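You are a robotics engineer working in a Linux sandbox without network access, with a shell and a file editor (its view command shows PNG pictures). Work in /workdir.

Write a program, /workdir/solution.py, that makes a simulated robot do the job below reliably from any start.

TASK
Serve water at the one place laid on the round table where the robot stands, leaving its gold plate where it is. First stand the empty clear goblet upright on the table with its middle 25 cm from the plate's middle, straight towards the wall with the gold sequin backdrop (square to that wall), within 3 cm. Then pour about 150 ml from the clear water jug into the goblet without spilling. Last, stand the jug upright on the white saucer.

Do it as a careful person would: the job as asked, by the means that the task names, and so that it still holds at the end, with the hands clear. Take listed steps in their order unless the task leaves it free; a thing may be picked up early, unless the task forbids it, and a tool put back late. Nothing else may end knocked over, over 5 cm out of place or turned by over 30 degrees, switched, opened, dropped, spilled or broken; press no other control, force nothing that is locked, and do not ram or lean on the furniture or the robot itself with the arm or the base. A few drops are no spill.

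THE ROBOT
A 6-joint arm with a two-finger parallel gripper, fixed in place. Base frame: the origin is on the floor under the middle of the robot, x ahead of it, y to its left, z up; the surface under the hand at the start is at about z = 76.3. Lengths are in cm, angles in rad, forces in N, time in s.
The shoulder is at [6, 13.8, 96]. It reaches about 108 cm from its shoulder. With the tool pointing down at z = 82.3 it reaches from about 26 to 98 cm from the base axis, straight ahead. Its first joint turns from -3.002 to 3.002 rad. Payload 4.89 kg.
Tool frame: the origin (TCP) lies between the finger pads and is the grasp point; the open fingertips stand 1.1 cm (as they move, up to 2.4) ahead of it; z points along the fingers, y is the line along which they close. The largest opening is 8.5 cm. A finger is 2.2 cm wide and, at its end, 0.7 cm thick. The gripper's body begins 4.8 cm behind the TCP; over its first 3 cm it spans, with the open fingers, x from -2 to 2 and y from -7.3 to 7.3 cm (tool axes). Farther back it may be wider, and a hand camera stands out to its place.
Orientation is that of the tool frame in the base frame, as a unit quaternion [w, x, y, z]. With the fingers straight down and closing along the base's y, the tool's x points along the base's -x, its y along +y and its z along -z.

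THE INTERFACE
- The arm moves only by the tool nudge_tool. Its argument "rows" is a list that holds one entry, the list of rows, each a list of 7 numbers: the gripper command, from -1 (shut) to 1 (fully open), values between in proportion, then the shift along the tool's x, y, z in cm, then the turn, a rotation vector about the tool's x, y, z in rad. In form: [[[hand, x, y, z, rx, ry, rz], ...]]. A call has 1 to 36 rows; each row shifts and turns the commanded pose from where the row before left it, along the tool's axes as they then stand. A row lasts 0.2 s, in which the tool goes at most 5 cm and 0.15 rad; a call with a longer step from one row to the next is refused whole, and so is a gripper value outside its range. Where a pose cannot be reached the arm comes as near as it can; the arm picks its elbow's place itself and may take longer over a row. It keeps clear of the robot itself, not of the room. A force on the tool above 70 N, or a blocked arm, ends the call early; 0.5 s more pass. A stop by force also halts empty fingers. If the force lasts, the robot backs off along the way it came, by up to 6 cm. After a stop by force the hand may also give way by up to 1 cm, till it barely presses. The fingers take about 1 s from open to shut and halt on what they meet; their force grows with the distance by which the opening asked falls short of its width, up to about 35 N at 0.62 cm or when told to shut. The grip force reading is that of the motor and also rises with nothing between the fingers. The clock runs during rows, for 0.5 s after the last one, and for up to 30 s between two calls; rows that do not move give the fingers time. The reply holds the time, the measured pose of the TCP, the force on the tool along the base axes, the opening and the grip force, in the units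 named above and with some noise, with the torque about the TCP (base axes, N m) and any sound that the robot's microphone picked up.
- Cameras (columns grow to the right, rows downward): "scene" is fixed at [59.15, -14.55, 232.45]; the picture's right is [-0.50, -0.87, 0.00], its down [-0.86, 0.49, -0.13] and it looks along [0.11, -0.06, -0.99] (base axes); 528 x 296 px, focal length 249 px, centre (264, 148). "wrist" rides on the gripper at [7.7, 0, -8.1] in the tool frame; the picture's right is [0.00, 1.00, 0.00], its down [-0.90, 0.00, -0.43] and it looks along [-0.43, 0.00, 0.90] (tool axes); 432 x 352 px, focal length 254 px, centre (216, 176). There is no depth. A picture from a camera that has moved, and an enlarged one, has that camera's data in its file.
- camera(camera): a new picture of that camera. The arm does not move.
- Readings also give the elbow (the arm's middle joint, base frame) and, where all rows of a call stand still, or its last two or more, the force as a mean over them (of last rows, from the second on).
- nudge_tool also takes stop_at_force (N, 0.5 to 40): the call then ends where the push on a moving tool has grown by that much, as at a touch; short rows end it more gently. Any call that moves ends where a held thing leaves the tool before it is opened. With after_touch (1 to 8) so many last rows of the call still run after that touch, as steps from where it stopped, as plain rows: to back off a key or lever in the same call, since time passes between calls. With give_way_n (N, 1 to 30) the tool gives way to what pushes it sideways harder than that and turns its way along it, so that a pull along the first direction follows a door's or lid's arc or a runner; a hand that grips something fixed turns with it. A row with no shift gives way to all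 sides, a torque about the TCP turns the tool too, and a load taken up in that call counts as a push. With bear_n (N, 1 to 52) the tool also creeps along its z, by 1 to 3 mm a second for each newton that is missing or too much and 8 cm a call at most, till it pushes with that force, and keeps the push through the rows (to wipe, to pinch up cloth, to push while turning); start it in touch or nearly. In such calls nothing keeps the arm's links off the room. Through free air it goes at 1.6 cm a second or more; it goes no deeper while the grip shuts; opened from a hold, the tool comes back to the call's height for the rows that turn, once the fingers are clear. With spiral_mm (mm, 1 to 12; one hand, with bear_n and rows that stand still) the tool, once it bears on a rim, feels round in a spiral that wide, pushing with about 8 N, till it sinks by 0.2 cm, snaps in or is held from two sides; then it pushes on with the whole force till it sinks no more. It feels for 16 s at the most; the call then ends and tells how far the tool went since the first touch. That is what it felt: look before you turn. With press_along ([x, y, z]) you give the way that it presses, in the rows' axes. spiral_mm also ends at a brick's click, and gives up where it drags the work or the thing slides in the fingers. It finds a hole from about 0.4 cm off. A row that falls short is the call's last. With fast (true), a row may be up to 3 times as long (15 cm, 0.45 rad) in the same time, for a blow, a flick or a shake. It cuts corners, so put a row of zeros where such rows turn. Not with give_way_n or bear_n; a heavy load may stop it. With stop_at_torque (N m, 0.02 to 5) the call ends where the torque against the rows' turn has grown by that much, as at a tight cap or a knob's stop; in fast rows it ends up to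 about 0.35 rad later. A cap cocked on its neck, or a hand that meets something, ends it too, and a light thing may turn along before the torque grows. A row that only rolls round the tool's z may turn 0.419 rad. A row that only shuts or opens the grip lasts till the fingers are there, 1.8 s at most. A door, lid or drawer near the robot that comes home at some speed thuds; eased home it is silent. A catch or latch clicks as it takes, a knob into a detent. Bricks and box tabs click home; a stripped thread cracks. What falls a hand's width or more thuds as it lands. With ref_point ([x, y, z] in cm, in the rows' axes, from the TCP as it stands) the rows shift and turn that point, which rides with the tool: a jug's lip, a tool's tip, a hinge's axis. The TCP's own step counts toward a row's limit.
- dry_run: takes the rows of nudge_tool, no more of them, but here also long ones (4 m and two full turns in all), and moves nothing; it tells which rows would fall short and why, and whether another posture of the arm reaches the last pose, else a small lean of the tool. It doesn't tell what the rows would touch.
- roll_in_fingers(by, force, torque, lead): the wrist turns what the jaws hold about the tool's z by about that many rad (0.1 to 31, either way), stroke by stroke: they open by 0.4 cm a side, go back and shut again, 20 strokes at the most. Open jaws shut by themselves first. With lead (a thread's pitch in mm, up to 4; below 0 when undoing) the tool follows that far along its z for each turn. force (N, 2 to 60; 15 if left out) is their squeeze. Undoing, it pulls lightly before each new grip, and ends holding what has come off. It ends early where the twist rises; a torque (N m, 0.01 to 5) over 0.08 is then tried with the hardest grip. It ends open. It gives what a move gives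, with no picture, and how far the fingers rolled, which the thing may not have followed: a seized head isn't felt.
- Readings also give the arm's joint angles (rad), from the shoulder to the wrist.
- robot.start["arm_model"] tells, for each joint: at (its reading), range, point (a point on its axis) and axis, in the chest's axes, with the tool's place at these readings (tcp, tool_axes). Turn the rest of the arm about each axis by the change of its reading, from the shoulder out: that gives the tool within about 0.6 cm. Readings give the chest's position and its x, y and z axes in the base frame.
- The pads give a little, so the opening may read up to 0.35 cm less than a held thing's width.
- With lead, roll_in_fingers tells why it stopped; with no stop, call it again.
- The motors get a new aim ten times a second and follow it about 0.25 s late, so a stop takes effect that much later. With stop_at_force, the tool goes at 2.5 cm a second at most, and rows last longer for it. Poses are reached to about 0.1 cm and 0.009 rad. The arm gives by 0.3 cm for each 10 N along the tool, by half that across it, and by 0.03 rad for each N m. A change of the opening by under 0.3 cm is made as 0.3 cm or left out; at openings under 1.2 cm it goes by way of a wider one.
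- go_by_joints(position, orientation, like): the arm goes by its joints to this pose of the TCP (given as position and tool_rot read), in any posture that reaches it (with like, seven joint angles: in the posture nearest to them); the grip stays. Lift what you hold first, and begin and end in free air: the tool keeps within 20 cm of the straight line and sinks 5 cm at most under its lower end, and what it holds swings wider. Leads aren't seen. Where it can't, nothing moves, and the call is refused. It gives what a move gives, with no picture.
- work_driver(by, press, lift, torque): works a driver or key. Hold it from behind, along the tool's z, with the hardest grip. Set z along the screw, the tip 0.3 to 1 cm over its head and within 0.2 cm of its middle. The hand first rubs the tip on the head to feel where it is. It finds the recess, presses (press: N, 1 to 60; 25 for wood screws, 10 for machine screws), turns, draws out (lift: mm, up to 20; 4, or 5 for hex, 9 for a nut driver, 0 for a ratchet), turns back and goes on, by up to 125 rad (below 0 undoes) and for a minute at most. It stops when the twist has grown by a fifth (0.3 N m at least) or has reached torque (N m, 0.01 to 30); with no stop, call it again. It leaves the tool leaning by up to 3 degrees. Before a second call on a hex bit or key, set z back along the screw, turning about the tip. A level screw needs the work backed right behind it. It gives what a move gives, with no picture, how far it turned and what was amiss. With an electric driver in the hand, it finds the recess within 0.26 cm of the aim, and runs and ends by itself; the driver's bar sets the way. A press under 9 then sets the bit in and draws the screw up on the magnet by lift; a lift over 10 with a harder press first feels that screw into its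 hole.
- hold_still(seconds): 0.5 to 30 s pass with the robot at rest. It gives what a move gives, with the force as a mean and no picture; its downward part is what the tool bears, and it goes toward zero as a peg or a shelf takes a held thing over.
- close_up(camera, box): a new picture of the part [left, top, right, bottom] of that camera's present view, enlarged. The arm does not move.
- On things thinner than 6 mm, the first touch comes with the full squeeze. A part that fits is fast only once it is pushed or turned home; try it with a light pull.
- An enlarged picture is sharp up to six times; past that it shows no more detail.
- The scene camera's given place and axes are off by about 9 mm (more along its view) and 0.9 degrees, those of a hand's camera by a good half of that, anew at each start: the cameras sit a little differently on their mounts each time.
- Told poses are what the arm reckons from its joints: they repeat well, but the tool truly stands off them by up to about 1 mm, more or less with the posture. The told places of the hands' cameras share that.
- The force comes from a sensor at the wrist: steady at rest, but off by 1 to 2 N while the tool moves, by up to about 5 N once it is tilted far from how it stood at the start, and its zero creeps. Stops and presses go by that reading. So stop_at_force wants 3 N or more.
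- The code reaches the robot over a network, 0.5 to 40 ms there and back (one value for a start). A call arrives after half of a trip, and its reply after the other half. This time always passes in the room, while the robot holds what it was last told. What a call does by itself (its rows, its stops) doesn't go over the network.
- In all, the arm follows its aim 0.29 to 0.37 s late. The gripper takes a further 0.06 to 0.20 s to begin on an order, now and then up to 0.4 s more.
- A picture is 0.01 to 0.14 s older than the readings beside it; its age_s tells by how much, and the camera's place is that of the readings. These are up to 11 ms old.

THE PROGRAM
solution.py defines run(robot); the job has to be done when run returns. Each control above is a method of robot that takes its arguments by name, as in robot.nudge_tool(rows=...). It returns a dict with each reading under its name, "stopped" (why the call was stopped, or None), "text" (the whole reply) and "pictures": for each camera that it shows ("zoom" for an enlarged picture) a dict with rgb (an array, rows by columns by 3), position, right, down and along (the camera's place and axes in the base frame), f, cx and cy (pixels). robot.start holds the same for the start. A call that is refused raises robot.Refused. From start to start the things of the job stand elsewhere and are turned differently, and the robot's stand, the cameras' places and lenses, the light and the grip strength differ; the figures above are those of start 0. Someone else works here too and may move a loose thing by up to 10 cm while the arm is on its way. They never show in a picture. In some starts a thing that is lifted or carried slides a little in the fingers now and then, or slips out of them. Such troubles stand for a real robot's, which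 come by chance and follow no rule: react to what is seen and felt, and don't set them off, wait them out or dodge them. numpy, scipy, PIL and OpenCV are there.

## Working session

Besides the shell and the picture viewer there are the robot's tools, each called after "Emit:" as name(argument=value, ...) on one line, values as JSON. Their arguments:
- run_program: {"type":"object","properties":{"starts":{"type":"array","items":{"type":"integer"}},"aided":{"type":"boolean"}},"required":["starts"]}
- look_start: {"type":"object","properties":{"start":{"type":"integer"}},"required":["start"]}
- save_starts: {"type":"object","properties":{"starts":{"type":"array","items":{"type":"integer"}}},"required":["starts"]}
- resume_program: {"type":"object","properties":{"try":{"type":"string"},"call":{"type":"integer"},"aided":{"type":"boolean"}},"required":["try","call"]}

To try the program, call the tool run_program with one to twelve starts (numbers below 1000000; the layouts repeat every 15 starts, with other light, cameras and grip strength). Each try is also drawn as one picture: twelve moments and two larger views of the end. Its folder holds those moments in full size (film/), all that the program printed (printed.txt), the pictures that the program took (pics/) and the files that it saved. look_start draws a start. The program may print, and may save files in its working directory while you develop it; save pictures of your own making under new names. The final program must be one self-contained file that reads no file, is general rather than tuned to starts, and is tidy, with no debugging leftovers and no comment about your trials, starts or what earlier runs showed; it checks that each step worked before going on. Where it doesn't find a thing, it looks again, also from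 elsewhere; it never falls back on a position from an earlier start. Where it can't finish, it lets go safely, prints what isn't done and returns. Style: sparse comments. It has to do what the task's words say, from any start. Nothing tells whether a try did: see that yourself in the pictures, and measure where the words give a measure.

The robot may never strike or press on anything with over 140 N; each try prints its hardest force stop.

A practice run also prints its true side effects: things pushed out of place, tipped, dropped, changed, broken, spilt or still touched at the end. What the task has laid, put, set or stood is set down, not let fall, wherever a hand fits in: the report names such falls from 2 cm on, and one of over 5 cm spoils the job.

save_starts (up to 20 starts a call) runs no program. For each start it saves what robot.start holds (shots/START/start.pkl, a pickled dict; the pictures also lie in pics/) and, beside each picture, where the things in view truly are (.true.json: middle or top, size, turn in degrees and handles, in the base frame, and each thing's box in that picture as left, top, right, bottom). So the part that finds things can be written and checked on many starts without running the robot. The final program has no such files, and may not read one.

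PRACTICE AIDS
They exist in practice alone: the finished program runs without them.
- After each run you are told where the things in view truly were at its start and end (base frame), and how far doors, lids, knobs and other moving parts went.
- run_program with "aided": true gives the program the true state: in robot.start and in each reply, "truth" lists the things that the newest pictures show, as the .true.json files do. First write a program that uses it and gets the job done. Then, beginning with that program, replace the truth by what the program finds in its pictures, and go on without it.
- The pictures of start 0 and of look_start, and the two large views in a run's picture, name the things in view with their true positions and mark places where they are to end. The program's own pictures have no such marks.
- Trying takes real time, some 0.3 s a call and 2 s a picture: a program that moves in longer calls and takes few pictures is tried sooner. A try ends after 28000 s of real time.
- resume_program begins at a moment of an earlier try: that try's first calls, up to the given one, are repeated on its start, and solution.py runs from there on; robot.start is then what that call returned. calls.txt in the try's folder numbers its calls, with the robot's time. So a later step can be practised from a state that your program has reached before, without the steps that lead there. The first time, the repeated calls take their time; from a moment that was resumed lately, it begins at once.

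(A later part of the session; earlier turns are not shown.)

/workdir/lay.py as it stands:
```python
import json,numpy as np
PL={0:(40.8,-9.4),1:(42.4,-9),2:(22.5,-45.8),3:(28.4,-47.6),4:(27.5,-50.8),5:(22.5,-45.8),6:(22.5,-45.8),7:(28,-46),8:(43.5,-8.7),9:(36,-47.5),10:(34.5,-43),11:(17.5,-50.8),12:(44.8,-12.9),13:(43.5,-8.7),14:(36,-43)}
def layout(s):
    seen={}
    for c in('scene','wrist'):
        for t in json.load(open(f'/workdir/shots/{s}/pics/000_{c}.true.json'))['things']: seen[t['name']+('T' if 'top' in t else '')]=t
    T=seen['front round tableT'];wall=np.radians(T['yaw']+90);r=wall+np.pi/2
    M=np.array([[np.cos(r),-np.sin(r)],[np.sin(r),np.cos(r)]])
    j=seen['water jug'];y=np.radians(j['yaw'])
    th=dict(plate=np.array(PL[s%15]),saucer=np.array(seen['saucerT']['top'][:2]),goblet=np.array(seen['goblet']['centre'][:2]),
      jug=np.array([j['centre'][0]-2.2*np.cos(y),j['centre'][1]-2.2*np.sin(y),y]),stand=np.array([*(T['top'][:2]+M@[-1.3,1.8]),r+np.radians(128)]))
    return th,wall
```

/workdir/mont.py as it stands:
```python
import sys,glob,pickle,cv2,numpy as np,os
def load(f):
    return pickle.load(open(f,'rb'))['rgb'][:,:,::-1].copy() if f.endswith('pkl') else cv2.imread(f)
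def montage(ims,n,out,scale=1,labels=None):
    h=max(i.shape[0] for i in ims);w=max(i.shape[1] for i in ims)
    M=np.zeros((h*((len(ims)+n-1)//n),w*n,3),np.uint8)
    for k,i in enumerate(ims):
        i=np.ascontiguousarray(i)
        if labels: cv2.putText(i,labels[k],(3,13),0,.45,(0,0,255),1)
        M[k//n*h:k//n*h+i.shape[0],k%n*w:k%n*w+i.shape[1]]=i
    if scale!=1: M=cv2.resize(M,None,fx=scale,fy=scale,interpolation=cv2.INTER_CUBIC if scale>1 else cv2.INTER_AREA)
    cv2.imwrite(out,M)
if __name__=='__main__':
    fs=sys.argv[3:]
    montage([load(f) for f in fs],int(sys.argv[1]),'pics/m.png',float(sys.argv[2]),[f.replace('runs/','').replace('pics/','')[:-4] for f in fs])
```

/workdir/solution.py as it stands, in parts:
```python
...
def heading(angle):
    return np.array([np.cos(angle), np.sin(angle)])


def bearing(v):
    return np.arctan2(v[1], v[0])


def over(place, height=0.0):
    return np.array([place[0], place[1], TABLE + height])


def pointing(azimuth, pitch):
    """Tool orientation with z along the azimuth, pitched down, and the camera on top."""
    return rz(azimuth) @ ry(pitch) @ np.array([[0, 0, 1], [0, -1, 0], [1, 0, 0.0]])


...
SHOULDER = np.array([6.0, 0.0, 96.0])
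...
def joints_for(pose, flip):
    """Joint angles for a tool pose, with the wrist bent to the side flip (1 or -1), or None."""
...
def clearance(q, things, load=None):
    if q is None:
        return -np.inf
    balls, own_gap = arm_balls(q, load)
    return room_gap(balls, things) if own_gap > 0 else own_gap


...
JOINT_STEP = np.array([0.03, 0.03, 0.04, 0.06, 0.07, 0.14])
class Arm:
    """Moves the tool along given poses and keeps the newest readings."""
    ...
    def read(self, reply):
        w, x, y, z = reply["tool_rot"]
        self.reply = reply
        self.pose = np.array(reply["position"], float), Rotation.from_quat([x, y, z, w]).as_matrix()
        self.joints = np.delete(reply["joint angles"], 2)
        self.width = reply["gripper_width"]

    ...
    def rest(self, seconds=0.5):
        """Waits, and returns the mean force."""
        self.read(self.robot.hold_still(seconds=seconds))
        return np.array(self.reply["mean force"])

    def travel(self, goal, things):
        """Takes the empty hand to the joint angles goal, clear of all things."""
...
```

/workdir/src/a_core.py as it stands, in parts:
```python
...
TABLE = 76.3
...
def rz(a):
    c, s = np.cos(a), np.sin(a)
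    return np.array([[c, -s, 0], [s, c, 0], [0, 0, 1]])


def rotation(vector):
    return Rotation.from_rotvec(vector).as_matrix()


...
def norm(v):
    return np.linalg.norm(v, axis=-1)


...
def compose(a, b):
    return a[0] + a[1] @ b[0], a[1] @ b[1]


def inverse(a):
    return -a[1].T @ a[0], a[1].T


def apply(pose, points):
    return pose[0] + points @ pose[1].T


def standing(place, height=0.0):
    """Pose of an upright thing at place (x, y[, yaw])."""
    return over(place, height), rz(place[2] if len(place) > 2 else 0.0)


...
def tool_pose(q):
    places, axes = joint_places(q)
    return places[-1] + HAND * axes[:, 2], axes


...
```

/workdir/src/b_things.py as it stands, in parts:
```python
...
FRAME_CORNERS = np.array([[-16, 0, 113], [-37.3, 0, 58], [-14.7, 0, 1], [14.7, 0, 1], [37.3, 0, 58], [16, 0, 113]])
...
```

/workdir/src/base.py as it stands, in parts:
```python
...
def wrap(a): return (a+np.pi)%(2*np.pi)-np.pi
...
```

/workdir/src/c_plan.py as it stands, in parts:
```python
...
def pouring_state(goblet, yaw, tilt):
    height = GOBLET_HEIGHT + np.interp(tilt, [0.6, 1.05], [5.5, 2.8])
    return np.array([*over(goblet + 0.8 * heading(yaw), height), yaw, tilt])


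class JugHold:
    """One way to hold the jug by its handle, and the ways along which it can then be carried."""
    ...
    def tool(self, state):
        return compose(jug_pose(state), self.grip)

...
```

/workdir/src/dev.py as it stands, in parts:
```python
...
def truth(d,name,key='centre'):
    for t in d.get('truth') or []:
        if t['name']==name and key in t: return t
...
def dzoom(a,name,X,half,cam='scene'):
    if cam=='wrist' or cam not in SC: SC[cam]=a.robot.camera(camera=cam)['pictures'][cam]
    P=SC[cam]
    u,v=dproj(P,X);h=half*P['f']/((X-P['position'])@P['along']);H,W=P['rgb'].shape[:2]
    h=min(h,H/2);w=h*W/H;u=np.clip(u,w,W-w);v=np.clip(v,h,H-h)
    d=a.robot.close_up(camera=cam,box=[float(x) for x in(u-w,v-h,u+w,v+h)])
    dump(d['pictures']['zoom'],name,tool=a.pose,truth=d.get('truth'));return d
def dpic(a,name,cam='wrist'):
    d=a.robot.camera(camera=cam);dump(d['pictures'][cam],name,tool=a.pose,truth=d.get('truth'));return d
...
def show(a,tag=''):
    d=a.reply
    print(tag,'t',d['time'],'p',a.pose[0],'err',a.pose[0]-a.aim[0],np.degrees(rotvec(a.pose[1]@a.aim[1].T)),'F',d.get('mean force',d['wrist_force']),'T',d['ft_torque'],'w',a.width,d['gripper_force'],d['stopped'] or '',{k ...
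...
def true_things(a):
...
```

```bash
cd /workdir && cat src/[a-d]_*.py > lib.py && cat > k1.py <<'E'
from lib import *
import re
np.set_printoptions(precision=3,suppress=True,linewidth=200)
h=JugHold(1,.8,1)
L=[l for l in open('runs/012_start5/printed.txt') if re.match(r'\s*(mv|tilt)',l)]
tl=np.repeat([55,60,62,64,66,67,68,69,70,71,72,73,74,75,76,77,78],3)
F=np.array([eval(re.search(r'F (\[.*?\])',l)[1]) for l in L]);T=np.array([eval(re.search(r'T (\[.*?\])',l)[1]) for l in L])
Z=np.array([h.tool(pouring_state(np.array([21.3,-67.9]),np.radians(136),np.radians(t)))[1][:,2] for t in tl])
m=(tl<=71)&(tl>=60)
for d in (.1,.12,.14,.15,.16,.18):
    S=T+np.cross(d*Z,F)
    A=np.vander(tl[m]-65,3);r=S[m]-A@np.linalg.lstsq(A,S[m],rcond=None)[0]
    print(d,r.std(0),r[0::3].std(0),r.reshape(-1,3,3).mean(1).std(0))
S=T+np.cross(.15*Z,F)
R=rz(np.radians(136))
for t,s,z in zip(tl,S,Z):print(t,s@R,z@R)
E
python3 k1.py
```

```text
0.1 [0.014 0.025 0.018] [0.016 0.021 0.017] [0.012 0.021 0.014]
0.12 [0.014 0.022 0.015] [0.016 0.017 0.014] [0.011 0.017 0.011]
0.14 [0.014 0.019 0.013] [0.017 0.013 0.014] [0.012 0.013 0.009]
0.15 [0.014 0.018 0.014] [0.017 0.011 0.014] [0.012 0.011 0.009]
0.16 [0.015 0.017 0.014] [0.018 0.01  0.015] [0.012 0.01  0.009]
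0.18 [0.016 0.017 0.016] [0.02  0.01  0.019] [0.014 0.008 0.012]
55 [-1.379  0.607 -0.035] [ 0.423  0.697 -0.58 ]
55 [-1.353  0.617  0.024] [ 0.423  0.697 -0.58 ]
55 [-1.38   0.564 -0.067] [ 0.423  0.697 -0.58 ]
60 [-1.348  0.803 -0.018] [ 0.472  0.697 -0.541]
60 [-1.368  0.821 -0.017] [ 0.472  0.697 -0.541]
60 [-1.353  0.791 -0.028] [ 0.472  0.697 -0.541]
62 [-1.322  0.884 -0.031] [ 0.49   0.697 -0.524]
62 [-1.323  0.874 -0.021] [ 0.49   0.697 -0.524]
62 [-1.355  0.89  -0.015] [ 0.49   0.697 -0.524]
64 [-1.368  0.948 -0.03 ] [ 0.508  0.697 -0.506]
64 [-1.364  0.923 -0.06 ] [ 0.508  0.697 -0.506]
64 [-1.364  0.951 -0.025] [ 0.508  0.697 -0.506]
66 [-1.384  1.012 -0.02 ] [ 0.525  0.697 -0.488]
66 [-1.381  1.017 -0.022] [ 0.525  0.697 -0.488]
66 [-1.381  1.016 -0.033] [ 0.525  0.697 -0.488]
67 [-1.35   1.034 -0.022] [ 0.534  0.697 -0.479]
67 [-1.348  1.032 -0.031] [ 0.534  0.697 -0.479]
67 [-1.329  1.025 -0.023] [ 0.534  0.697 -0.479]
68 [-1.341  1.121 -0.03 ] [ 0.542  0.697 -0.47 ]
68 [-1.326  1.086 -0.042] [ 0.542  0.697 -0.47 ]
68 [-1.376  1.12  -0.044] [ 0.542  0.697 -0.47 ]
69 [-1.358  1.134  0.008] [ 0.55   0.697 -0.46 ]
69 [-1.352  1.124 -0.027] [ 0.55   0.697 -0.46 ]
69 [-1.386  1.135 -0.03 ] [ 0.55   0.697 -0.46 ]
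70 [-1.36   1.165 -0.024] [ 0.558  0.697 -0.451]
70 [-1.369  1.187  0.   ] [ 0.558  0.697 -0.451]
70 [-1.344  1.158 -0.003] [ 0.558  0.697 -0.451]
71 [-1.354  1.201 -0.044] [ 0.566  0.697 -0.441]
71 [-1.325  1.209 -0.016] [ 0.566  0.697 -0.441]
71 [-1.355  1.228 -0.036] [ 0.566  0.697 -0.441]
72 [-1.343  1.186 -0.007] [ 0.574  0.697 -0.431]
72 [-1.336  1.187 -0.007] [ 0.574  0.697 -0.431]
72 [-1.306  1.173 -0.008] [ 0.574  0.697 -0.431]
73 [-1.309  1.205 -0.007] [ 0.581  0.697 -0.421]
73 [-1.303  1.212 -0.004] [ 0.581  0.697 -0.421]
73 [-1.307  1.188 -0.007] [ 0.581  0.697 -0.421]
74 [-1.261  1.24  -0.001] [ 0.588  0.697 -0.411]
74 [-1.277  1.257 -0.   ] [ 0.588  0.697 -0.411]
74 [-1.271  1.236 -0.013] [ 0.588  0.697 -0.411]
75 [-1.251  1.251  0.007] [ 0.595  0.697 -0.4  ]
75 [-1.254  1.234 -0.011] [ 0.595  0.697 -0.4  ]
75 [-1.22   1.201 -0.031] [ 0.595  0.697 -0.4  ]
76 [-1.228  1.223 -0.03 ] [ 0.602  0.697 -0.39 ]
76 [-1.229  1.226 -0.03 ] [ 0.602  0.697 -0.39 ]
76 [-1.221  1.22  -0.029] [ 0.602  0.697 -0.39 ]
77 [-1.192  1.237 -0.023] [ 0.609  0.697 -0.379]
77 [-1.191  1.234 -0.03 ] [ 0.609  0.697 -0.379]
77 [-1.161  1.202 -0.024] [ 0.609  0.697 -0.379]
78 [-1.171  1.241 -0.008] [ 0.615  0.697 -0.368]
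78 [-1.157  1.231  0.026] [ 0.615  0.697 -0.368]
78 [-1.132  1.221  0.017] [ 0.615  0.697 -0.368]
```

```bash
cd /workdir && ls runs/012_start5/*.pkl | xargs -n1 basename | tr '\n' ' '; python3 mont.py 4 1 $(ls runs/012_start5/v*.pkl | sed -n '2,3p;5p;7,12p;17p;22,24p')
```

```text
v000_plate.pkl v001_pre.pkl v002_shut.pkl v003_g.pkl v004_there.pkl v005_g.pkl v006_pre.pkl v007_shut.pkl v008_lift.pkl v009_j.pkl v010_j.pkl v011_w.pkl v012_j.pkl v013_j.pkl v014_j.pkl v015_j.pkl v016_j.pkl v017_j.pkl v018_j.pkl v019_j.pkl v020_j.pkl v021_j.pkl v022_w.pkl v023_j.pkl 
```

View /workdir/pics/m.png

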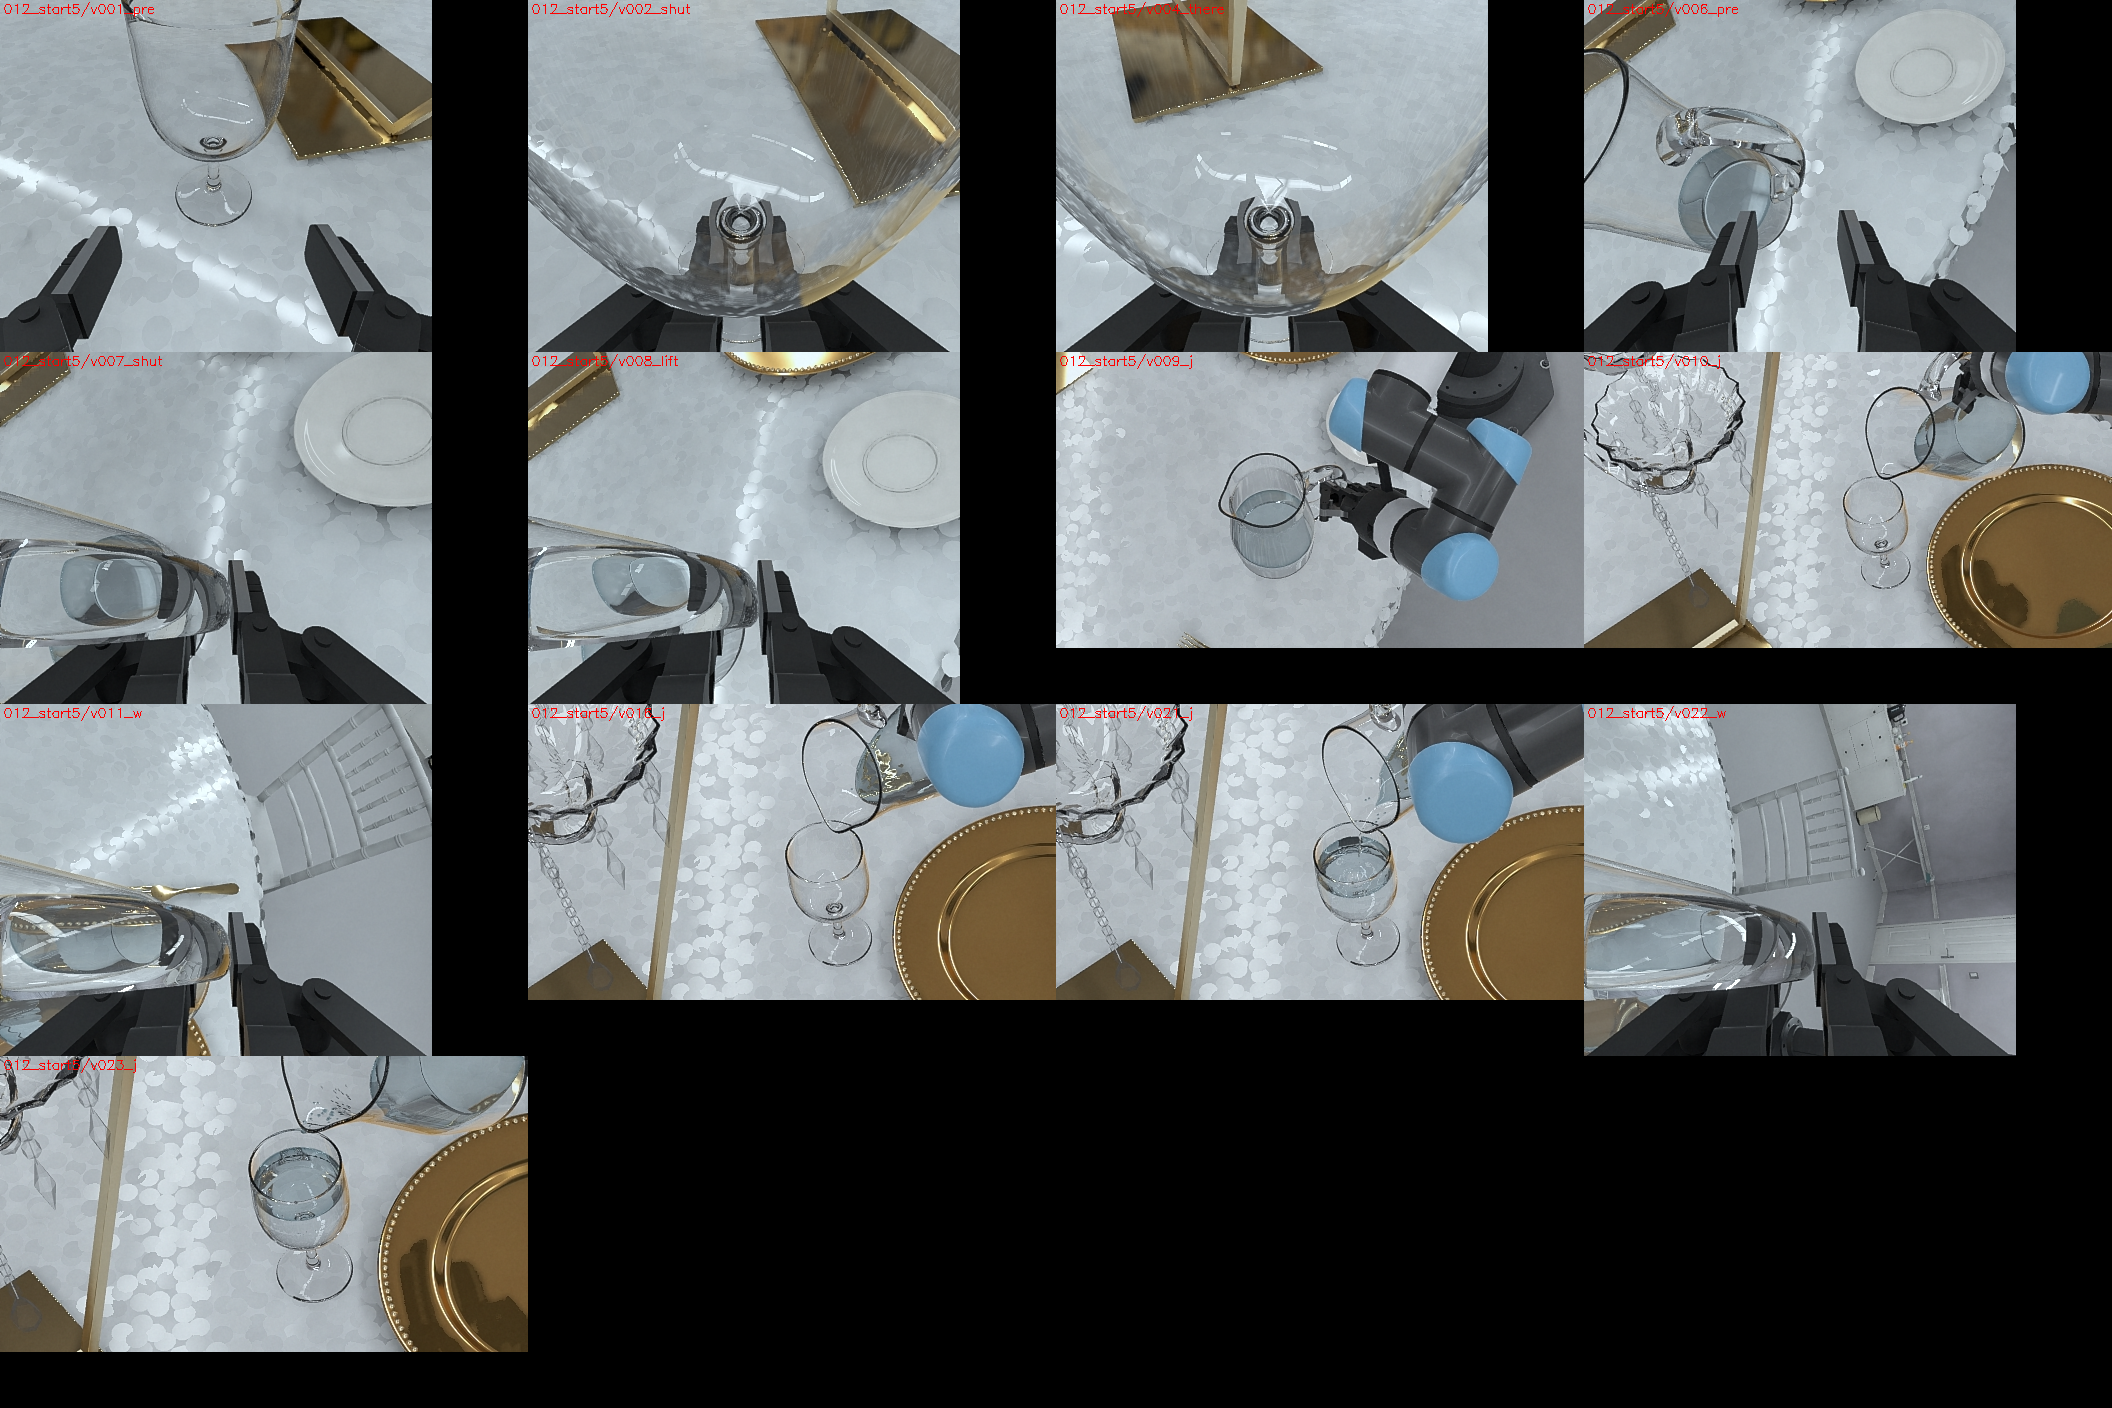

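```bash
cd /workdir && python3 -c "
from lib import *
import pickle,json
np.set_printoptions(precision=2,suppress=True,linewidth=200)
for s in range(20):
    d=pickle.load(open(f'shots/{s}/start.pkl','rb'));P=d['pictures']['wrist']
    w,x,y,z=d['tool_rot'];T=np.array(d['position']),Rotation.from_quat([x,y,z,w]).as_matrix()
    C=compose(inverse(T),(P['position'],np.column_stack([P[k] for k in('right','down','along')])))
    tt=[t for t in json.load(open(f'shots/{s}/pics/000_scene.true.json'))['things']]
    print(s,d['chest position'],C[0],C[1][:,2],P['rgb'].shape,d['pictures']['scene']['rgb'].shape,tool_pose(np.delete(d['joint angles'],2))[0]-T[0],[t['top'][2] for t in tt if 'table' in t['name']],[t['size'] for t in tt if 'centre' in t])
"; python3 mont.py 4 1 runs/004_start10/v*.pkl $(ls runs/003_start0/v*.pkl | head -8)
```

```text
0 [0.01, 0.01, 95.99] [ 7.62 -0.04 -8.08] [-0.43  0.    0.9 ] (352, 432, 3) (296, 528, 3) [-0.04  0.04 -0.01] [76.3] [[7.9, 7.9, 14.8], [17.5, 11.9, 21.0], [15.0, 14.8, 2.0]]
1 [-0.0, -0.02, 95.98] [ 7.68  0.06 -8.08] [-0.43 -0.    0.9 ] (352, 432, 3) (296, 528, 3) [ 0.01 -0.02 -0.02] [76.3] [[7.9, 7.9, 14.8], [17.5, 11.9, 21.0], [33.2, 33.2, 1.8], [22.0, 76.2, 114.0]]
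2 [0.01, 0.0, 96.02] [ 7.75  0.02 -8.09] [-0.43 -0.    0.9 ] (352, 432, 3) (296, 528, 3) [0.05 0.   0.01] [76.3] [[7.9, 7.9, 14.8], [17.5, 11.9, 21.0], [33.2, 33.2, 1.8]]
3 [0.01, 0.02, 95.99] [ 7.65 -0.08 -8.1 ] [-0.43  0.    0.9 ] (352, 432, 3) (296, 528, 3) [-0.02 -0.   -0.01] [76.3] [[7.9, 7.9, 14.8], [17.5, 11.9, 21.0]]
4 [-0.01, 0.01, 96.0] [ 7.73 -0.1  -8.08] [-0.43  0.    0.9 ] (352, 432, 3) (296, 528, 3) [0.   0.06 0.07] [76.3] [[7.9, 7.9, 14.8], [17.5, 11.9, 21.0]]
5 [0.0, -0.0, 96.0] [ 7.65  0.08 -8.06] [-0.43  0.    0.9 ] (352, 432, 3) (296, 528, 3) [ 0.01  0.03 -0.05] [76.3] [[7.9, 7.9, 14.8], [17.5, 11.9, 21.0]]
6 [-0.01, 0.0, 95.99] [ 7.61  0.02 -8.08] [-0.43  0.    0.9 ] (352, 432, 3) (296, 528, 3) [-0.04  0.01  0.02] [76.3] [[7.9, 7.9, 14.8], [17.5, 11.9, 21.0], [33.2, 33.2, 1.8]]
7 [-0.01, -0.02, 96.02] [ 7.84 -0.02 -8.03] [-0.43  0.    0.9 ] (352, 432, 3) (296, 528, 3) [0.06 0.02 0.02] [76.3] [[7.9, 7.9, 14.8], [17.5, 11.9, 21.0], [18.6, 2.5, 1.6]]
8 [-0.0, -0.01, 95.99] [ 7.65  0.05 -8.1 ] [-0.43  0.    0.9 ] (352, 432, 3) (296, 528, 3) [ 0.01 -0.04 -0.01] [76.3] [[7.9, 7.9, 14.8], [17.5, 11.9, 21.0], [33.2, 33.2, 1.8]]
9 [0.01, 0.02, 96.01] [ 7.77  0.05 -8.1 ] [-0.43 -0.    0.9 ] (352, 432, 3) (296, 528, 3) [-0.    0.02  0.1 ] [76.3] [[7.9, 7.9, 14.8], [17.5, 11.9, 21.0]]
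10 [0.01, -0.0, 95.99] [ 7.64 -0.08 -8.09] [-0.43 -0.    0.9 ] (352, 432, 3) (296, 528, 3) [-0.01  0.02 -0.01] [76.3] [[7.9, 7.9, 14.8], [17.5, 11.9, 21.0], [33.2, 33.2, 1.8], [15.0, 14.8, 2.0]]
11 [-0.01, -0.02, 95.99] [ 7.63  0.12 -8.1 ] [-0.43 -0.    0.9 ] (352, 432, 3) (296, 528, 3) [0.05 0.06 0.09] [76.3] [[7.9, 7.9, 14.8], [17.5, 11.9, 21.0]]
12 [-0.0, -0.01, 96.0] [ 7.62 -0.01 -8.08] [-0.43  0.    0.9 ] (352, 432, 3) (296, 528, 3) [ 0.02 -0.03  0.03] [76.3] [[7.9, 7.9, 14.8], [17.5, 11.9, 21.0], [15.0, 14.8, 2.0]]
13 [0.01, -0.02, 95.99] [ 7.6  -0.01 -8.08] [-0.43 -0.    0.9 ] (352, 432, 3) (296, 528, 3) [-0.03  0.02  0.01] [76.3] [[7.9, 7.9, 14.8], [17.5, 11.9, 21.0]]
14 [-0.0, 0.01, 95.99] [ 7.59  0.02 -8.08] [-0.43 -0.    0.9 ] (352, 432, 3) (296, 528, 3) [0.03 0.03 0.11] [76.3] [[7.9, 7.9, 14.8], [17.5, 11.9, 21.0], [15.0, 14.8, 2.0]]
15 [0.01, -0.0, 96.0] [ 7.68 -0.07 -8.1 ] [-0.43  0.    0.9 ] (352, 432, 3) (296, 528, 3) [-0.03  0.02  0.03] [76.3] [[7.9, 7.9, 14.8], [17.5, 11.9, 21.0], [15.0, 14.8, 2.0]]
16 [-0.01, 0.01, 96.01] [ 7.77 -0.01 -8.05] [-0.43 -0.    0.9 ] (352, 432, 3) (296, 528, 3) [-0.03 -0.02  0.03] [76.3] [[7.9, 7.9, 14.8], [17.5, 11.9, 21.0], [18.6, 2.5, 1.6], [33.2, 33.2, 1.8]]
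17 [-0.02, -0.02, 96.01] [ 7.69  0.1  -8.08] [-0.43  0.    0.9 ] (352, 432, 3) (296, 528, 3) [-0.01 -0.07 -0.05] [76.3] [[7.9, 7.9, 14.8], [17.5, 11.9, 21.0]]
18 [0.01, 0.01, 96.0] [ 7.64 -0.05 -8.1 ] [-0.43  0.    0.9 ] (352, 432, 3) (296, 528, 3) [ 0.01 -0.06  0.01] [76.3] [[7.9, 7.9, 14.8], [17.5, 11.9, 21.0], [33.2, 33.2, 1.8]]
19 [-0.01, -0.01, 95.99] [ 7.7  -0.08 -8.05] [-0.43 -0.    0.9 ] (352, 432, 3) (296, 528, 3) [-0. -0.  0.] [76.3] [[7.9, 7.9, 14.8], [17.5, 11.9, 21.0], [33.2, 33.2, 1.8], [18.6, 2.5, 1.6]]
```

View /workdir/pics/m.png

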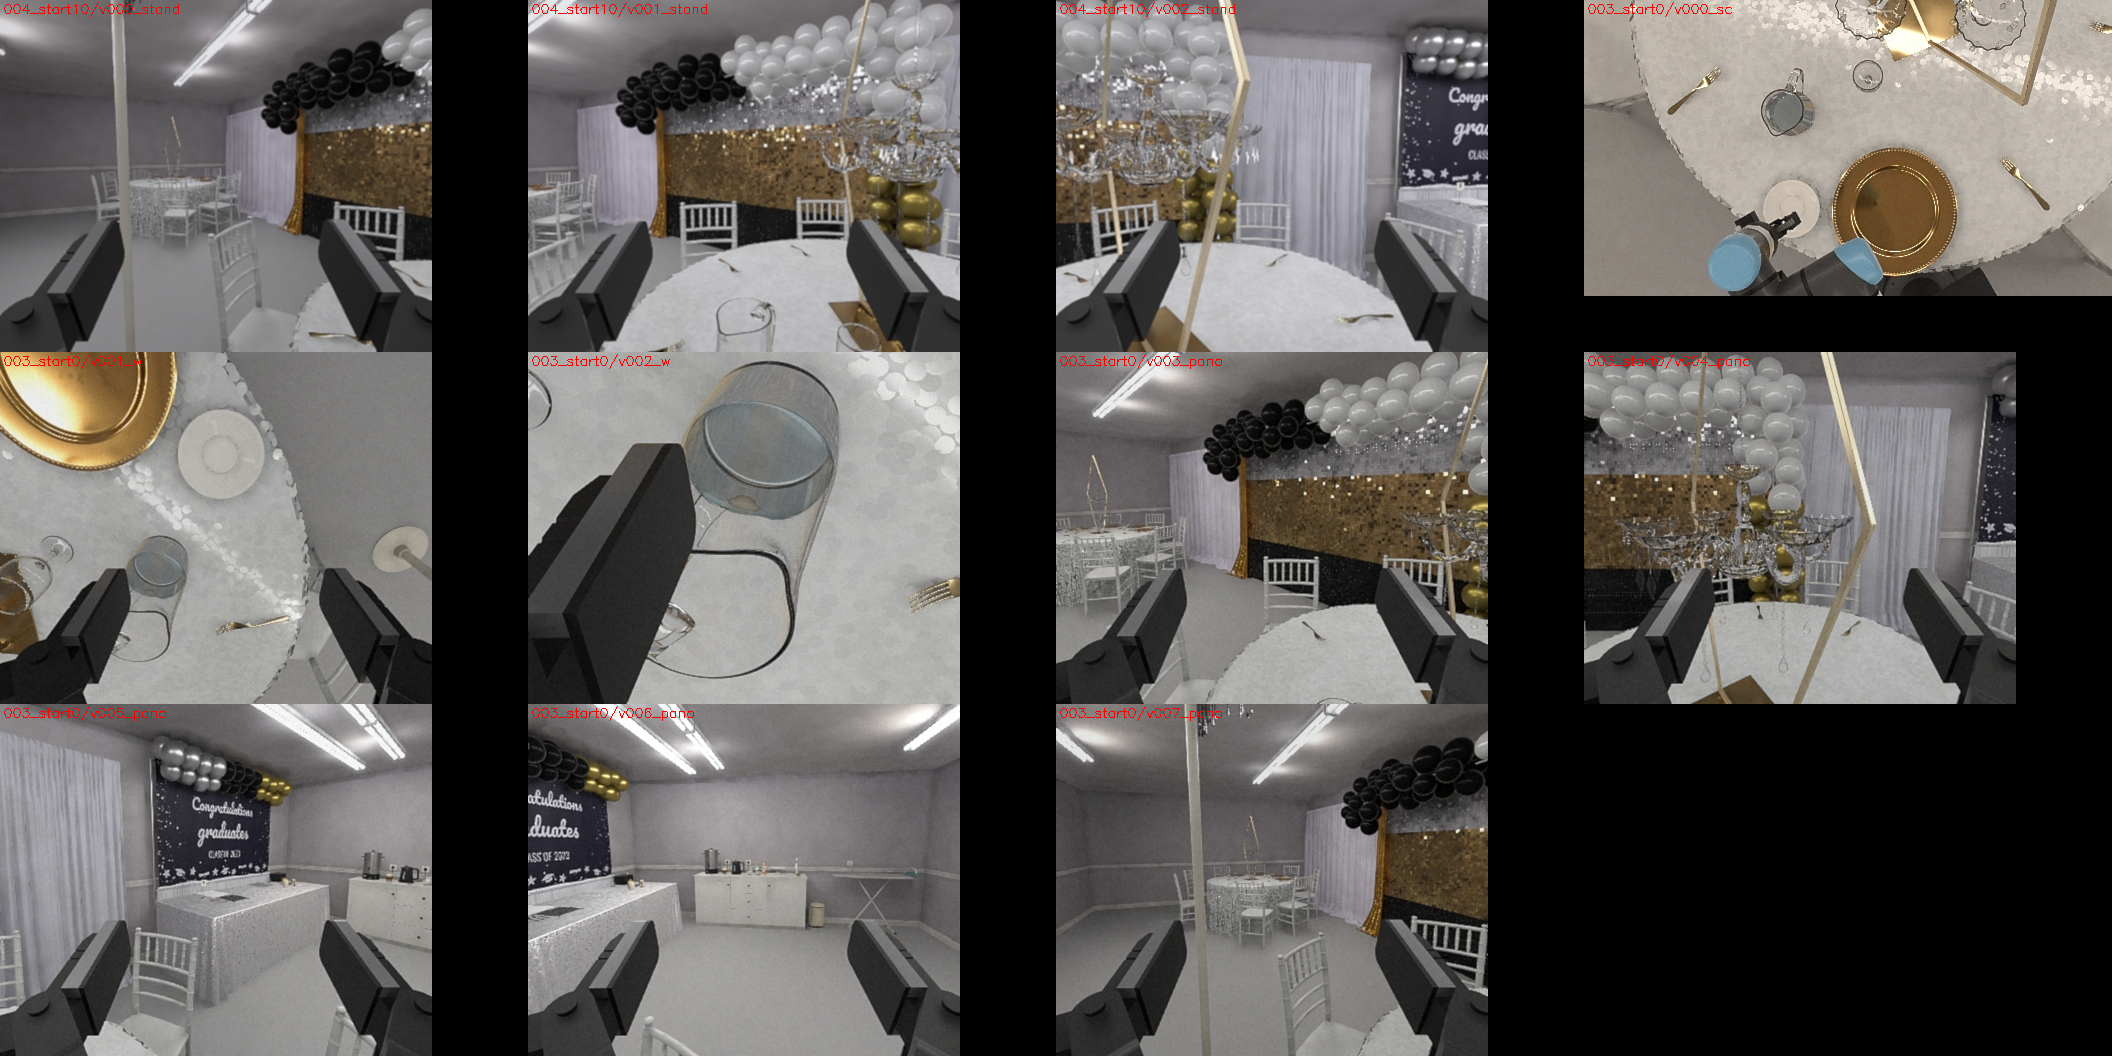

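```bash
cd /workdir && mkdir -p old && mv src/e?.py src/base.py old/ && sed -i "s#'src'#'old'#" rect.py && cat > src/e_view.py <<'E'
# ---------------------------------------------------------------- pictures

class View:
    """A picture. Its camera's mount (shift and turn against the told pose) is shared with other views."""

    def __init__(self, picture, camera, mounts):
        self.camera, self.mounts = camera, mounts
        self.told = (np.array(picture["position"], float),
                     np.column_stack([picture[axis] for axis in ("right", "down", "along")]))
        self.focal, self.centre = picture["f"], np.array([picture["cx"], picture["cy"]]) - 0.5
        rgb = cv2.GaussianBlur(np.float32(picture["rgb"]), (0, 0), 0.6)
        self.size = np.array(rgb.shape[1::-1])
        self.light = np.log(rgb.mean(axis=2) + 25)
        warmth = (rgb[..., 0] - rgb[..., 2]) / (rgb[..., 0] + rgb[..., 2] + 30)
        pale = (np.abs(warmth) < 0.11) & (self.light >= np.median(self.light))
        self.warmth = warmth - (np.median(warmth[pale]) if pale.any() else 0)
        self.gold = np.clip((self.warmth - 0.04) / 0.1, 0, 1)

    def pose(self):
        mount = self.mounts[self.camera]
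        return compose(self.told, (mount[:3], rotation(mount[3:])))

    def project(self, points):
        local = apply(inverse(self.pose()), points)
        return self.centre + self.focal * local[..., :2] / np.maximum(local[..., 2:], 0.1)

    def rays(self, pixels):
        flat = (pixels - self.centre) / self.focal
        return np.concatenate([flat, np.ones_like(flat[..., :1])], axis=-1) @ self.pose()[1].T

    def scale(self, point):
        """Pixels to the cm at that point."""
        return self.focal / norm(point - self.told[0])

    def shows(self, points):
        pixels = self.project(points)
        return np.all((pixels > 2) & (pixels < self.size - 3), axis=-1)

    def sample(self, layer, points):
        return pick(layer, self.project(points))


def pick(layer, pixels):
    """The layer's values at a grid of pixels; NaN outside it."""
    return cv2.remap(layer, np.float32(pixels), None, cv2.INTER_LINEAR, borderValue=np.nan)


def level_grid(centre, reach, step, height):
    offsets = step * np.arange(-round(reach / step), round(reach / step) + 1)
    x, y = np.meshgrid(centre[0] + offsets, centre[1] + offsets)
    return np.dstack([x, y, np.full_like(x, TABLE + height)])


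def stand_pattern():
    """Points on and beside the gold stand, weighted so that a perfect match sums to 1."""
    def grid(xs, ys):
        return np.array([[x, y, 0.5] for x in xs for y in ys])

    base = grid(np.linspace(-14.3, 14.3, 7), np.linspace(-9.8, 9.8, 6))
    around = np.vstack([grid([-17, 17], np.linspace(-10, 10, 6)), grid(np.linspace(-14, 14, 8), [-12.5, 12.5])])
    bars = np.vstack([np.linspace(FRAME_CORNERS[i], FRAME_CORNERS[j], 14)[2:] for i, j in ((2, 1), (3, 4))])
    beside = np.vstack([bars + offset for offset in ([3, 3, 0], [-3, -3, 0], [3, -3, 0], [-3, 3, 0])])
    parts = (base, 0.75), (around, -0.75), (bars, 0.25), (beside, -0.25)
    return np.vstack([p for p, _ in parts]), np.concatenate([np.full(len(p), w / len(p)) for p, w in parts])


def match_stand(views, centre, reach, step, yaws):
    """The best match and place (x, y, yaw) of the stand that carries the chandelier."""
    places = level_grid(centre, reach, step, 0)
    gold = np.max([np.nan_to_num(view.sample(view.gold, places)) for view in views], axis=0)
    places = places[cv2.GaussianBlur(gold, (0, 0), 7 / step) > 0.25][:4000]
    points, weights = stand_pattern()
    best = 0.0, None
    for yaw in yaws if len(places) else ():
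        spots = places[:, None] + points @ rz(yaw).T
        match = np.mean([np.nan_to_num(view.sample(view.gold, spots)) @ weights for view in views], axis=0)
        if match.max() > best[0]:
            best = match.max(), np.array([*places[match.argmax(), :2], yaw])
    return best


E
cat src/[a-e]_*.py > lib.py; cat > k2.py <<'E'
from lib import *
from lay import layout
import pickle,time
from mont import montage
np.set_printoptions(precision=2,suppress=True,linewidth=200)
ims=[]
for s in range(20):
    d=pickle.load(open(f'shots/{s}/start.pkl','rb'));v=View(d['pictures']['scene'],'scene',{'scene':np.zeros(6)})
    t=time.time();m,p=match_stand([v],[0,0],150,1.5,np.arange(0,np.pi,.06));th,_=layout(s)
    print(s,round(m,2),p[:2]-th['stand'][:2],np.degrees(wrap(2*(p[2]-th['stand'][2]))/2).round(1),round(time.time()-t,1), 'false',match_stand([v],th['plate'],25,1.5,np.arange(0,np.pi,.06))[0])
    im=cv2.cvtColor(np.uint8(v.gold*255),cv2.COLOR_GRAY2BGR);P,W=stand_pattern()
    for (x,y),w in zip(v.project(apply(standing(p),P)),W):cv2.circle(im,(int(x),int(y)),1,(0,200,0) if w>0 else (0,0,255),-1)
    ims.append(im)
montage(ims,4,'pics/m.png',.8)
E
python3 k2.py
```

```text
0 0.57 [0.29 0.05] -1.1 0.5 false 0.47463576768703714
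1 0.37 [-46.81  20.55] 65.4 0.4 false 0.370068221452779
2 0.65 [ 0.3 -0.8] -0.8 0.6 false 0.4327504736319539
3 0.75 [-0.2 -1.8] -0.8 0.6 false 0.42379538885818724
4 0.79 [-1.7  1.2] 2.6 0.6 false 0.4341407680417648
5 0.75 [-1.2  3.7] -0.8 0.7 false 0.441856887457193
6 0.53 [ 0.3 -0.8] 2.6 0.6 false 0.44239807551431487
7 0.59 [3.3 1.2] -4.2 0.6 false 0.4450701274758307
8 0.8 [1.19 1.05] -1.1 0.6 false 0.5119234195080933
9 0.65 [2.8 2.7] -0.8 0.4 false 0.47466528909301675
10 0.72 [0.3 0.7] 2.6 0.6 false 0.5104203907792992
11 0.72 [-3.7  2.7] -0.8 0.6 false 0.4461046022673448
12 0.58 [ 2.69 -1.95] -1.1 0.6 false 0.4511117454823673
13 0.46 [1.19 1.05] 2.3 0.6 false 0.43826353730955375
14 0.79 [-1.7 -2.3] -0.8 0.5 false 0.5933264415081274
15 0.5 [0.29 0.05] 2.3 0.6 false 0.4350030629267122
16 0.78 [1.19 2.55] -1.1 0.6 false 0.44587151642744643
17 0.63 [6.3 0.7] 6.1 0.4 false 0.47485515732495553
18 0.72 [2.8 2.7] -0.8 0.6 false 0.4544576350765833
19 0.77 [-0.2  1.2] -0.8 0.6 false 0.4651913221829263
```

View /workdir/pics/m.png

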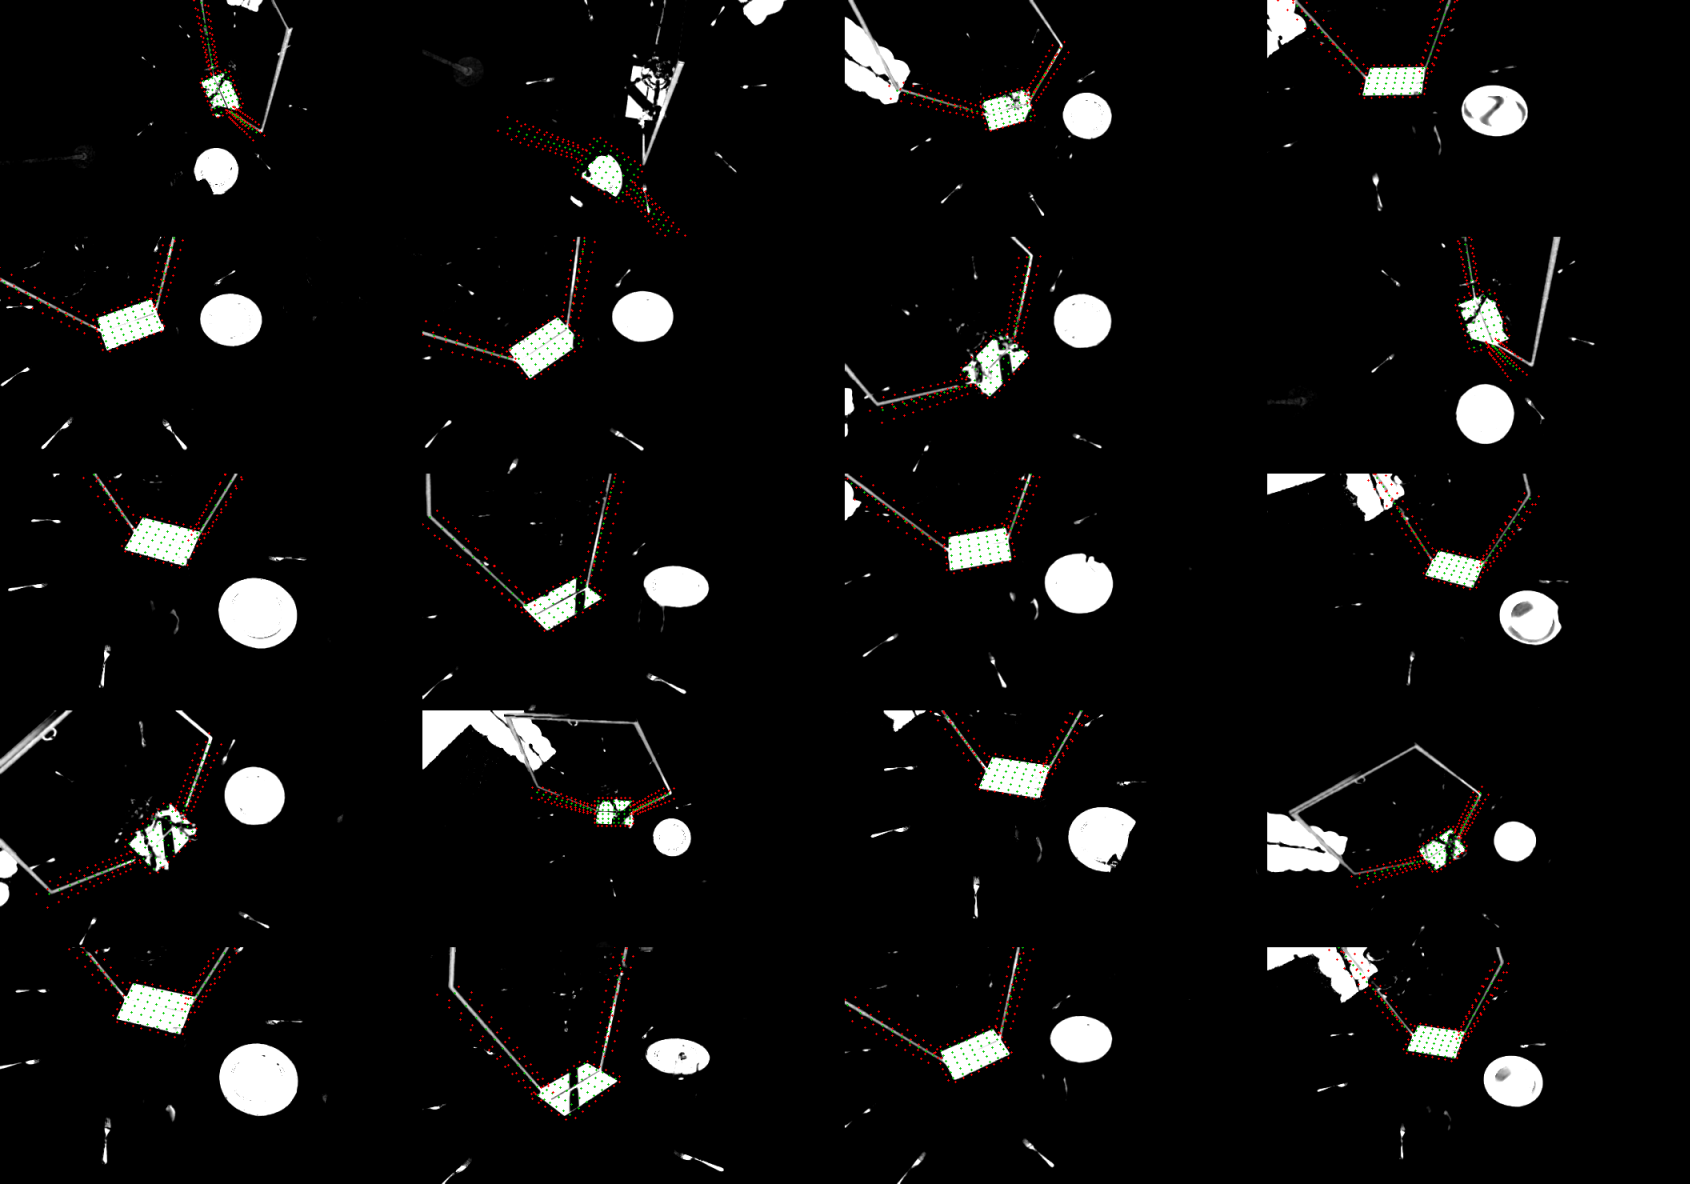

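```bash
cd /workdir && python3 - <<'E'
s=open('src/e_view.py').read()
s=s.replace("parts = (base, 0.75), (around, -0.75), (bars, 0.25), (beside, -0.25)","parts = (base, 0.6), (around, -0.6), (bars, 0.4), (beside, -0.4)")
s=s.replace("places = places[cv2.GaussianBlur(gold, (0, 0), 7 / step) > 0.25][:4000]","places = places[(cv2.GaussianBlur(gold, (0, 0), 7 / step) > 0.25) & (norm(places[..., :2]) > 70)][:4000]")
open('src/e_view.py','w').write(s)
E
cat src/[a-e]_*.py > lib.py; python3 k2.py | cut -c1-60
cat > src/x1.py <<'E'
def viewpoints(arm, camera, target, distance, things,pitches=(.5,.8,1.1)):
    found=[]
    for az in bearing(target-SHOULDER)+np.arange(-2.8,3.3,.4):
        for pitch in pitches:
            axes=pointing(az,pitch)
            pose=target-axes@apply(camera,distance*np.array([0,-.17,.985])),axes
            found+=[q for q in (joints_for(pose,f) for f in(1,-1)) if clearance(q,things)>4]
    return sorted(found,key=lambda q:norm((q-arm.joints)/JOINT_STEP))
def outlook(az,pitch,radial,height):
    return joints_for((over(SHOULDER[:2]+radial*heading(az),height),pointing(az,pitch)),-1)
def run(robot):
    a=Arm(robot);M={'scene':np.zeros(6),'wrist':np.zeros(6)}
    cam=compose(inverse(a.pose),View(robot.start['pictures']['wrist'],'wrist',M).told)
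    v=View(robot.start['pictures']['scene'],'scene',M);m,st=match_stand([v],[0,0],150,1.5,np.arange(0,np.pi,.06))
    d=robot.camera(camera='scene');j=truth(d,'water jug');y=np.radians(j['yaw'])
    th=dict(stand=st,saucer=np.array(truth(d,'saucer','top')['top'][:2]),goblet=np.array(truth(d,'goblet')['centre'][:2]),jug=np.array([*(j['centre'][:2]-2.2*heading(y)),y]))
    b=bearing(st[:2]-SHOULDER[:2])
    for k,az in enumerate((.65,0)):
        q=outlook(b+az,.65,43,42);print(q,clearance(q,th));a.travel(q,th);dpic(a,'survey')
    a.travel(outlook(b+.5,-.35,48,55),th);dpic(a,'wall')
    dzoom(a,'scene',over((th['goblet']+th['jug'][:2]+th['saucer'])/3,5),40)
    th2,wall=true_things(a);th['plate']=th2['plate']
    for name,h,dist in(('plate',2,48),('saucer',2,30),('jug',19,28),('goblet',9,28)):
        X=over(th[name],h)
        if name!='plate': dzoom(a,'s'+name,X,18)
        V=viewpoints(a,cam,X,dist,th);print(name,len(V))
        if not V: continue
        a.travel(V[0],th);dpic(a,name);show(a,name)
        if name=='plate':
            R=a.pose[1]
            q=next(q for q in V if tool_pose(q)[1][:,1]@R[:,1]<-.3);a.travel(q,th);dpic(a,name);show(a,name)
    print('CREEP',[a.rest(2.5)[2] for _ in range(20)])
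E
cat src/[a-e]_*.py src/dev.py src/x1.py > solution.py; cat > k3.py <<'E'
from solution import *
from lay import layout
class A:pass
cam=np.array([7.7,0,-8.1]),np.array([[0,1,0],[-.9,0,-.43],[-.43,0,.9]]).T
for s in range(15):
    th,_=layout(s);b=bearing(th['stand'][:2]-SHOULDER[:2]);a=A()
    qs=[outlook(b+.65,.65,43,42),outlook(b,.65,43,42),outlook(b+.5,-.35,48,55)]
    a.joints=qs[0];out=[]
    for name,h,dist in(('plate',2,48),('saucer',2,30),('jug',19,28),('goblet',9,28)):
        V=viewpoints(a,cam,over(th[name],h),dist,th);out.append(len(V))
        if name=='plate':out.append(sum(tool_pose(q)[1][:,1]@tool_pose(V[0])[1][:,1]<-.3 for q in V))
    print(s,np.array([clearance(q,th) for q in qs]),np.array(out))
E
python3 k3.py
```

```text
0 0.48 [0.29 0.05] -1.1 0.3 false 0.0
1 0.33 [-1.81 -0.45] 2.3 0.3 false 0.0
2 0.56 [ 0.3 -0.8] -0.8 0.3 false 0.05778696960728018
3 0.62 [-0.2 -1.8] -0.8 0.4 false 0.16232935225901504
4 0.69 [-1.7  1.2] 2.6 0.3 false 0.11602231472220627
5 0.64 [-1.2  3.7] -0.8 0.2 false 0.0
6 0.46 [ 0.3 -0.8] 2.6 0.2 false 0.08077484925299702
7 0.52 [1.8 1.2] 2.6 0.3 false 0.13399988265619392
8 0.7 [1.19 1.05] -1.1 0.3 false 0.0
9 0.57 [2.8 2.7] -0.8 0.2 false 0.21307469772367588
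10 0.61 [1.8 0.7] 2.6 0.3 false 0.1544636896170449
11 0.6 [-3.7  1.2] -0.8 0.2 false 0.1015389404991375
12 0.59 [ 2.69 -1.95] -1.1 0.2 false 0.0
13 0.41 [1.19 1.05] 2.3 0.1 false 0.0
14 0.69 [-1.7 -2.3] -0.8 0.3 false 0.12812812141187135
15 0.43 [0.29 0.05] 2.3 0.3 false 0.0
16 0.66 [1.19 2.55] -1.1 0.3 false 0.0
17 0.59 [6.3 0.7] 6.1 0.2 false 0.11443071304321556
18 0.6 [2.8 4.2] -0.8 0.3 false 0.08433079210863936
19 0.65 [-0.2  1.2] -0.8 0.4 false 0.19197706985013652
0 [25.37 17.29 24.16] [34 15 48 27 17]
1 [25.37 17.37 24.16] [36 14 41 26 21]
2 [25.37 25.37 24.16] [26  9 38 29 11]
3 [25.37 25.37 24.16] [30 10 35 22 11]
4 [25.37 25.37 24.16] [27  7 48 21 17]
5 [25.37 25.37 24.16] [26  9 46 23 21]
6 [25.37 25.37 24.16] [26  9 43 26 21]
7 [25.37 25.37 24.16] [28  9 20 33  9]
8 [25.37 17.37 24.16] [37 14 40 24 16]
9 [25.37 25.37 24.16] [29  5 35 21 13]
10 [25.37 25.37 24.16] [28  8 37 24 16]
11 [25.37 25.37 24.16] [24  7 35 25 18]
12 [25.37 17.37 24.16] [31 10 42 26 21]
13 [25.37 17.37 24.16] [37 14 41 24 16]
14 [25.37 25.37 24.16] [29  8 38 20 14]
```

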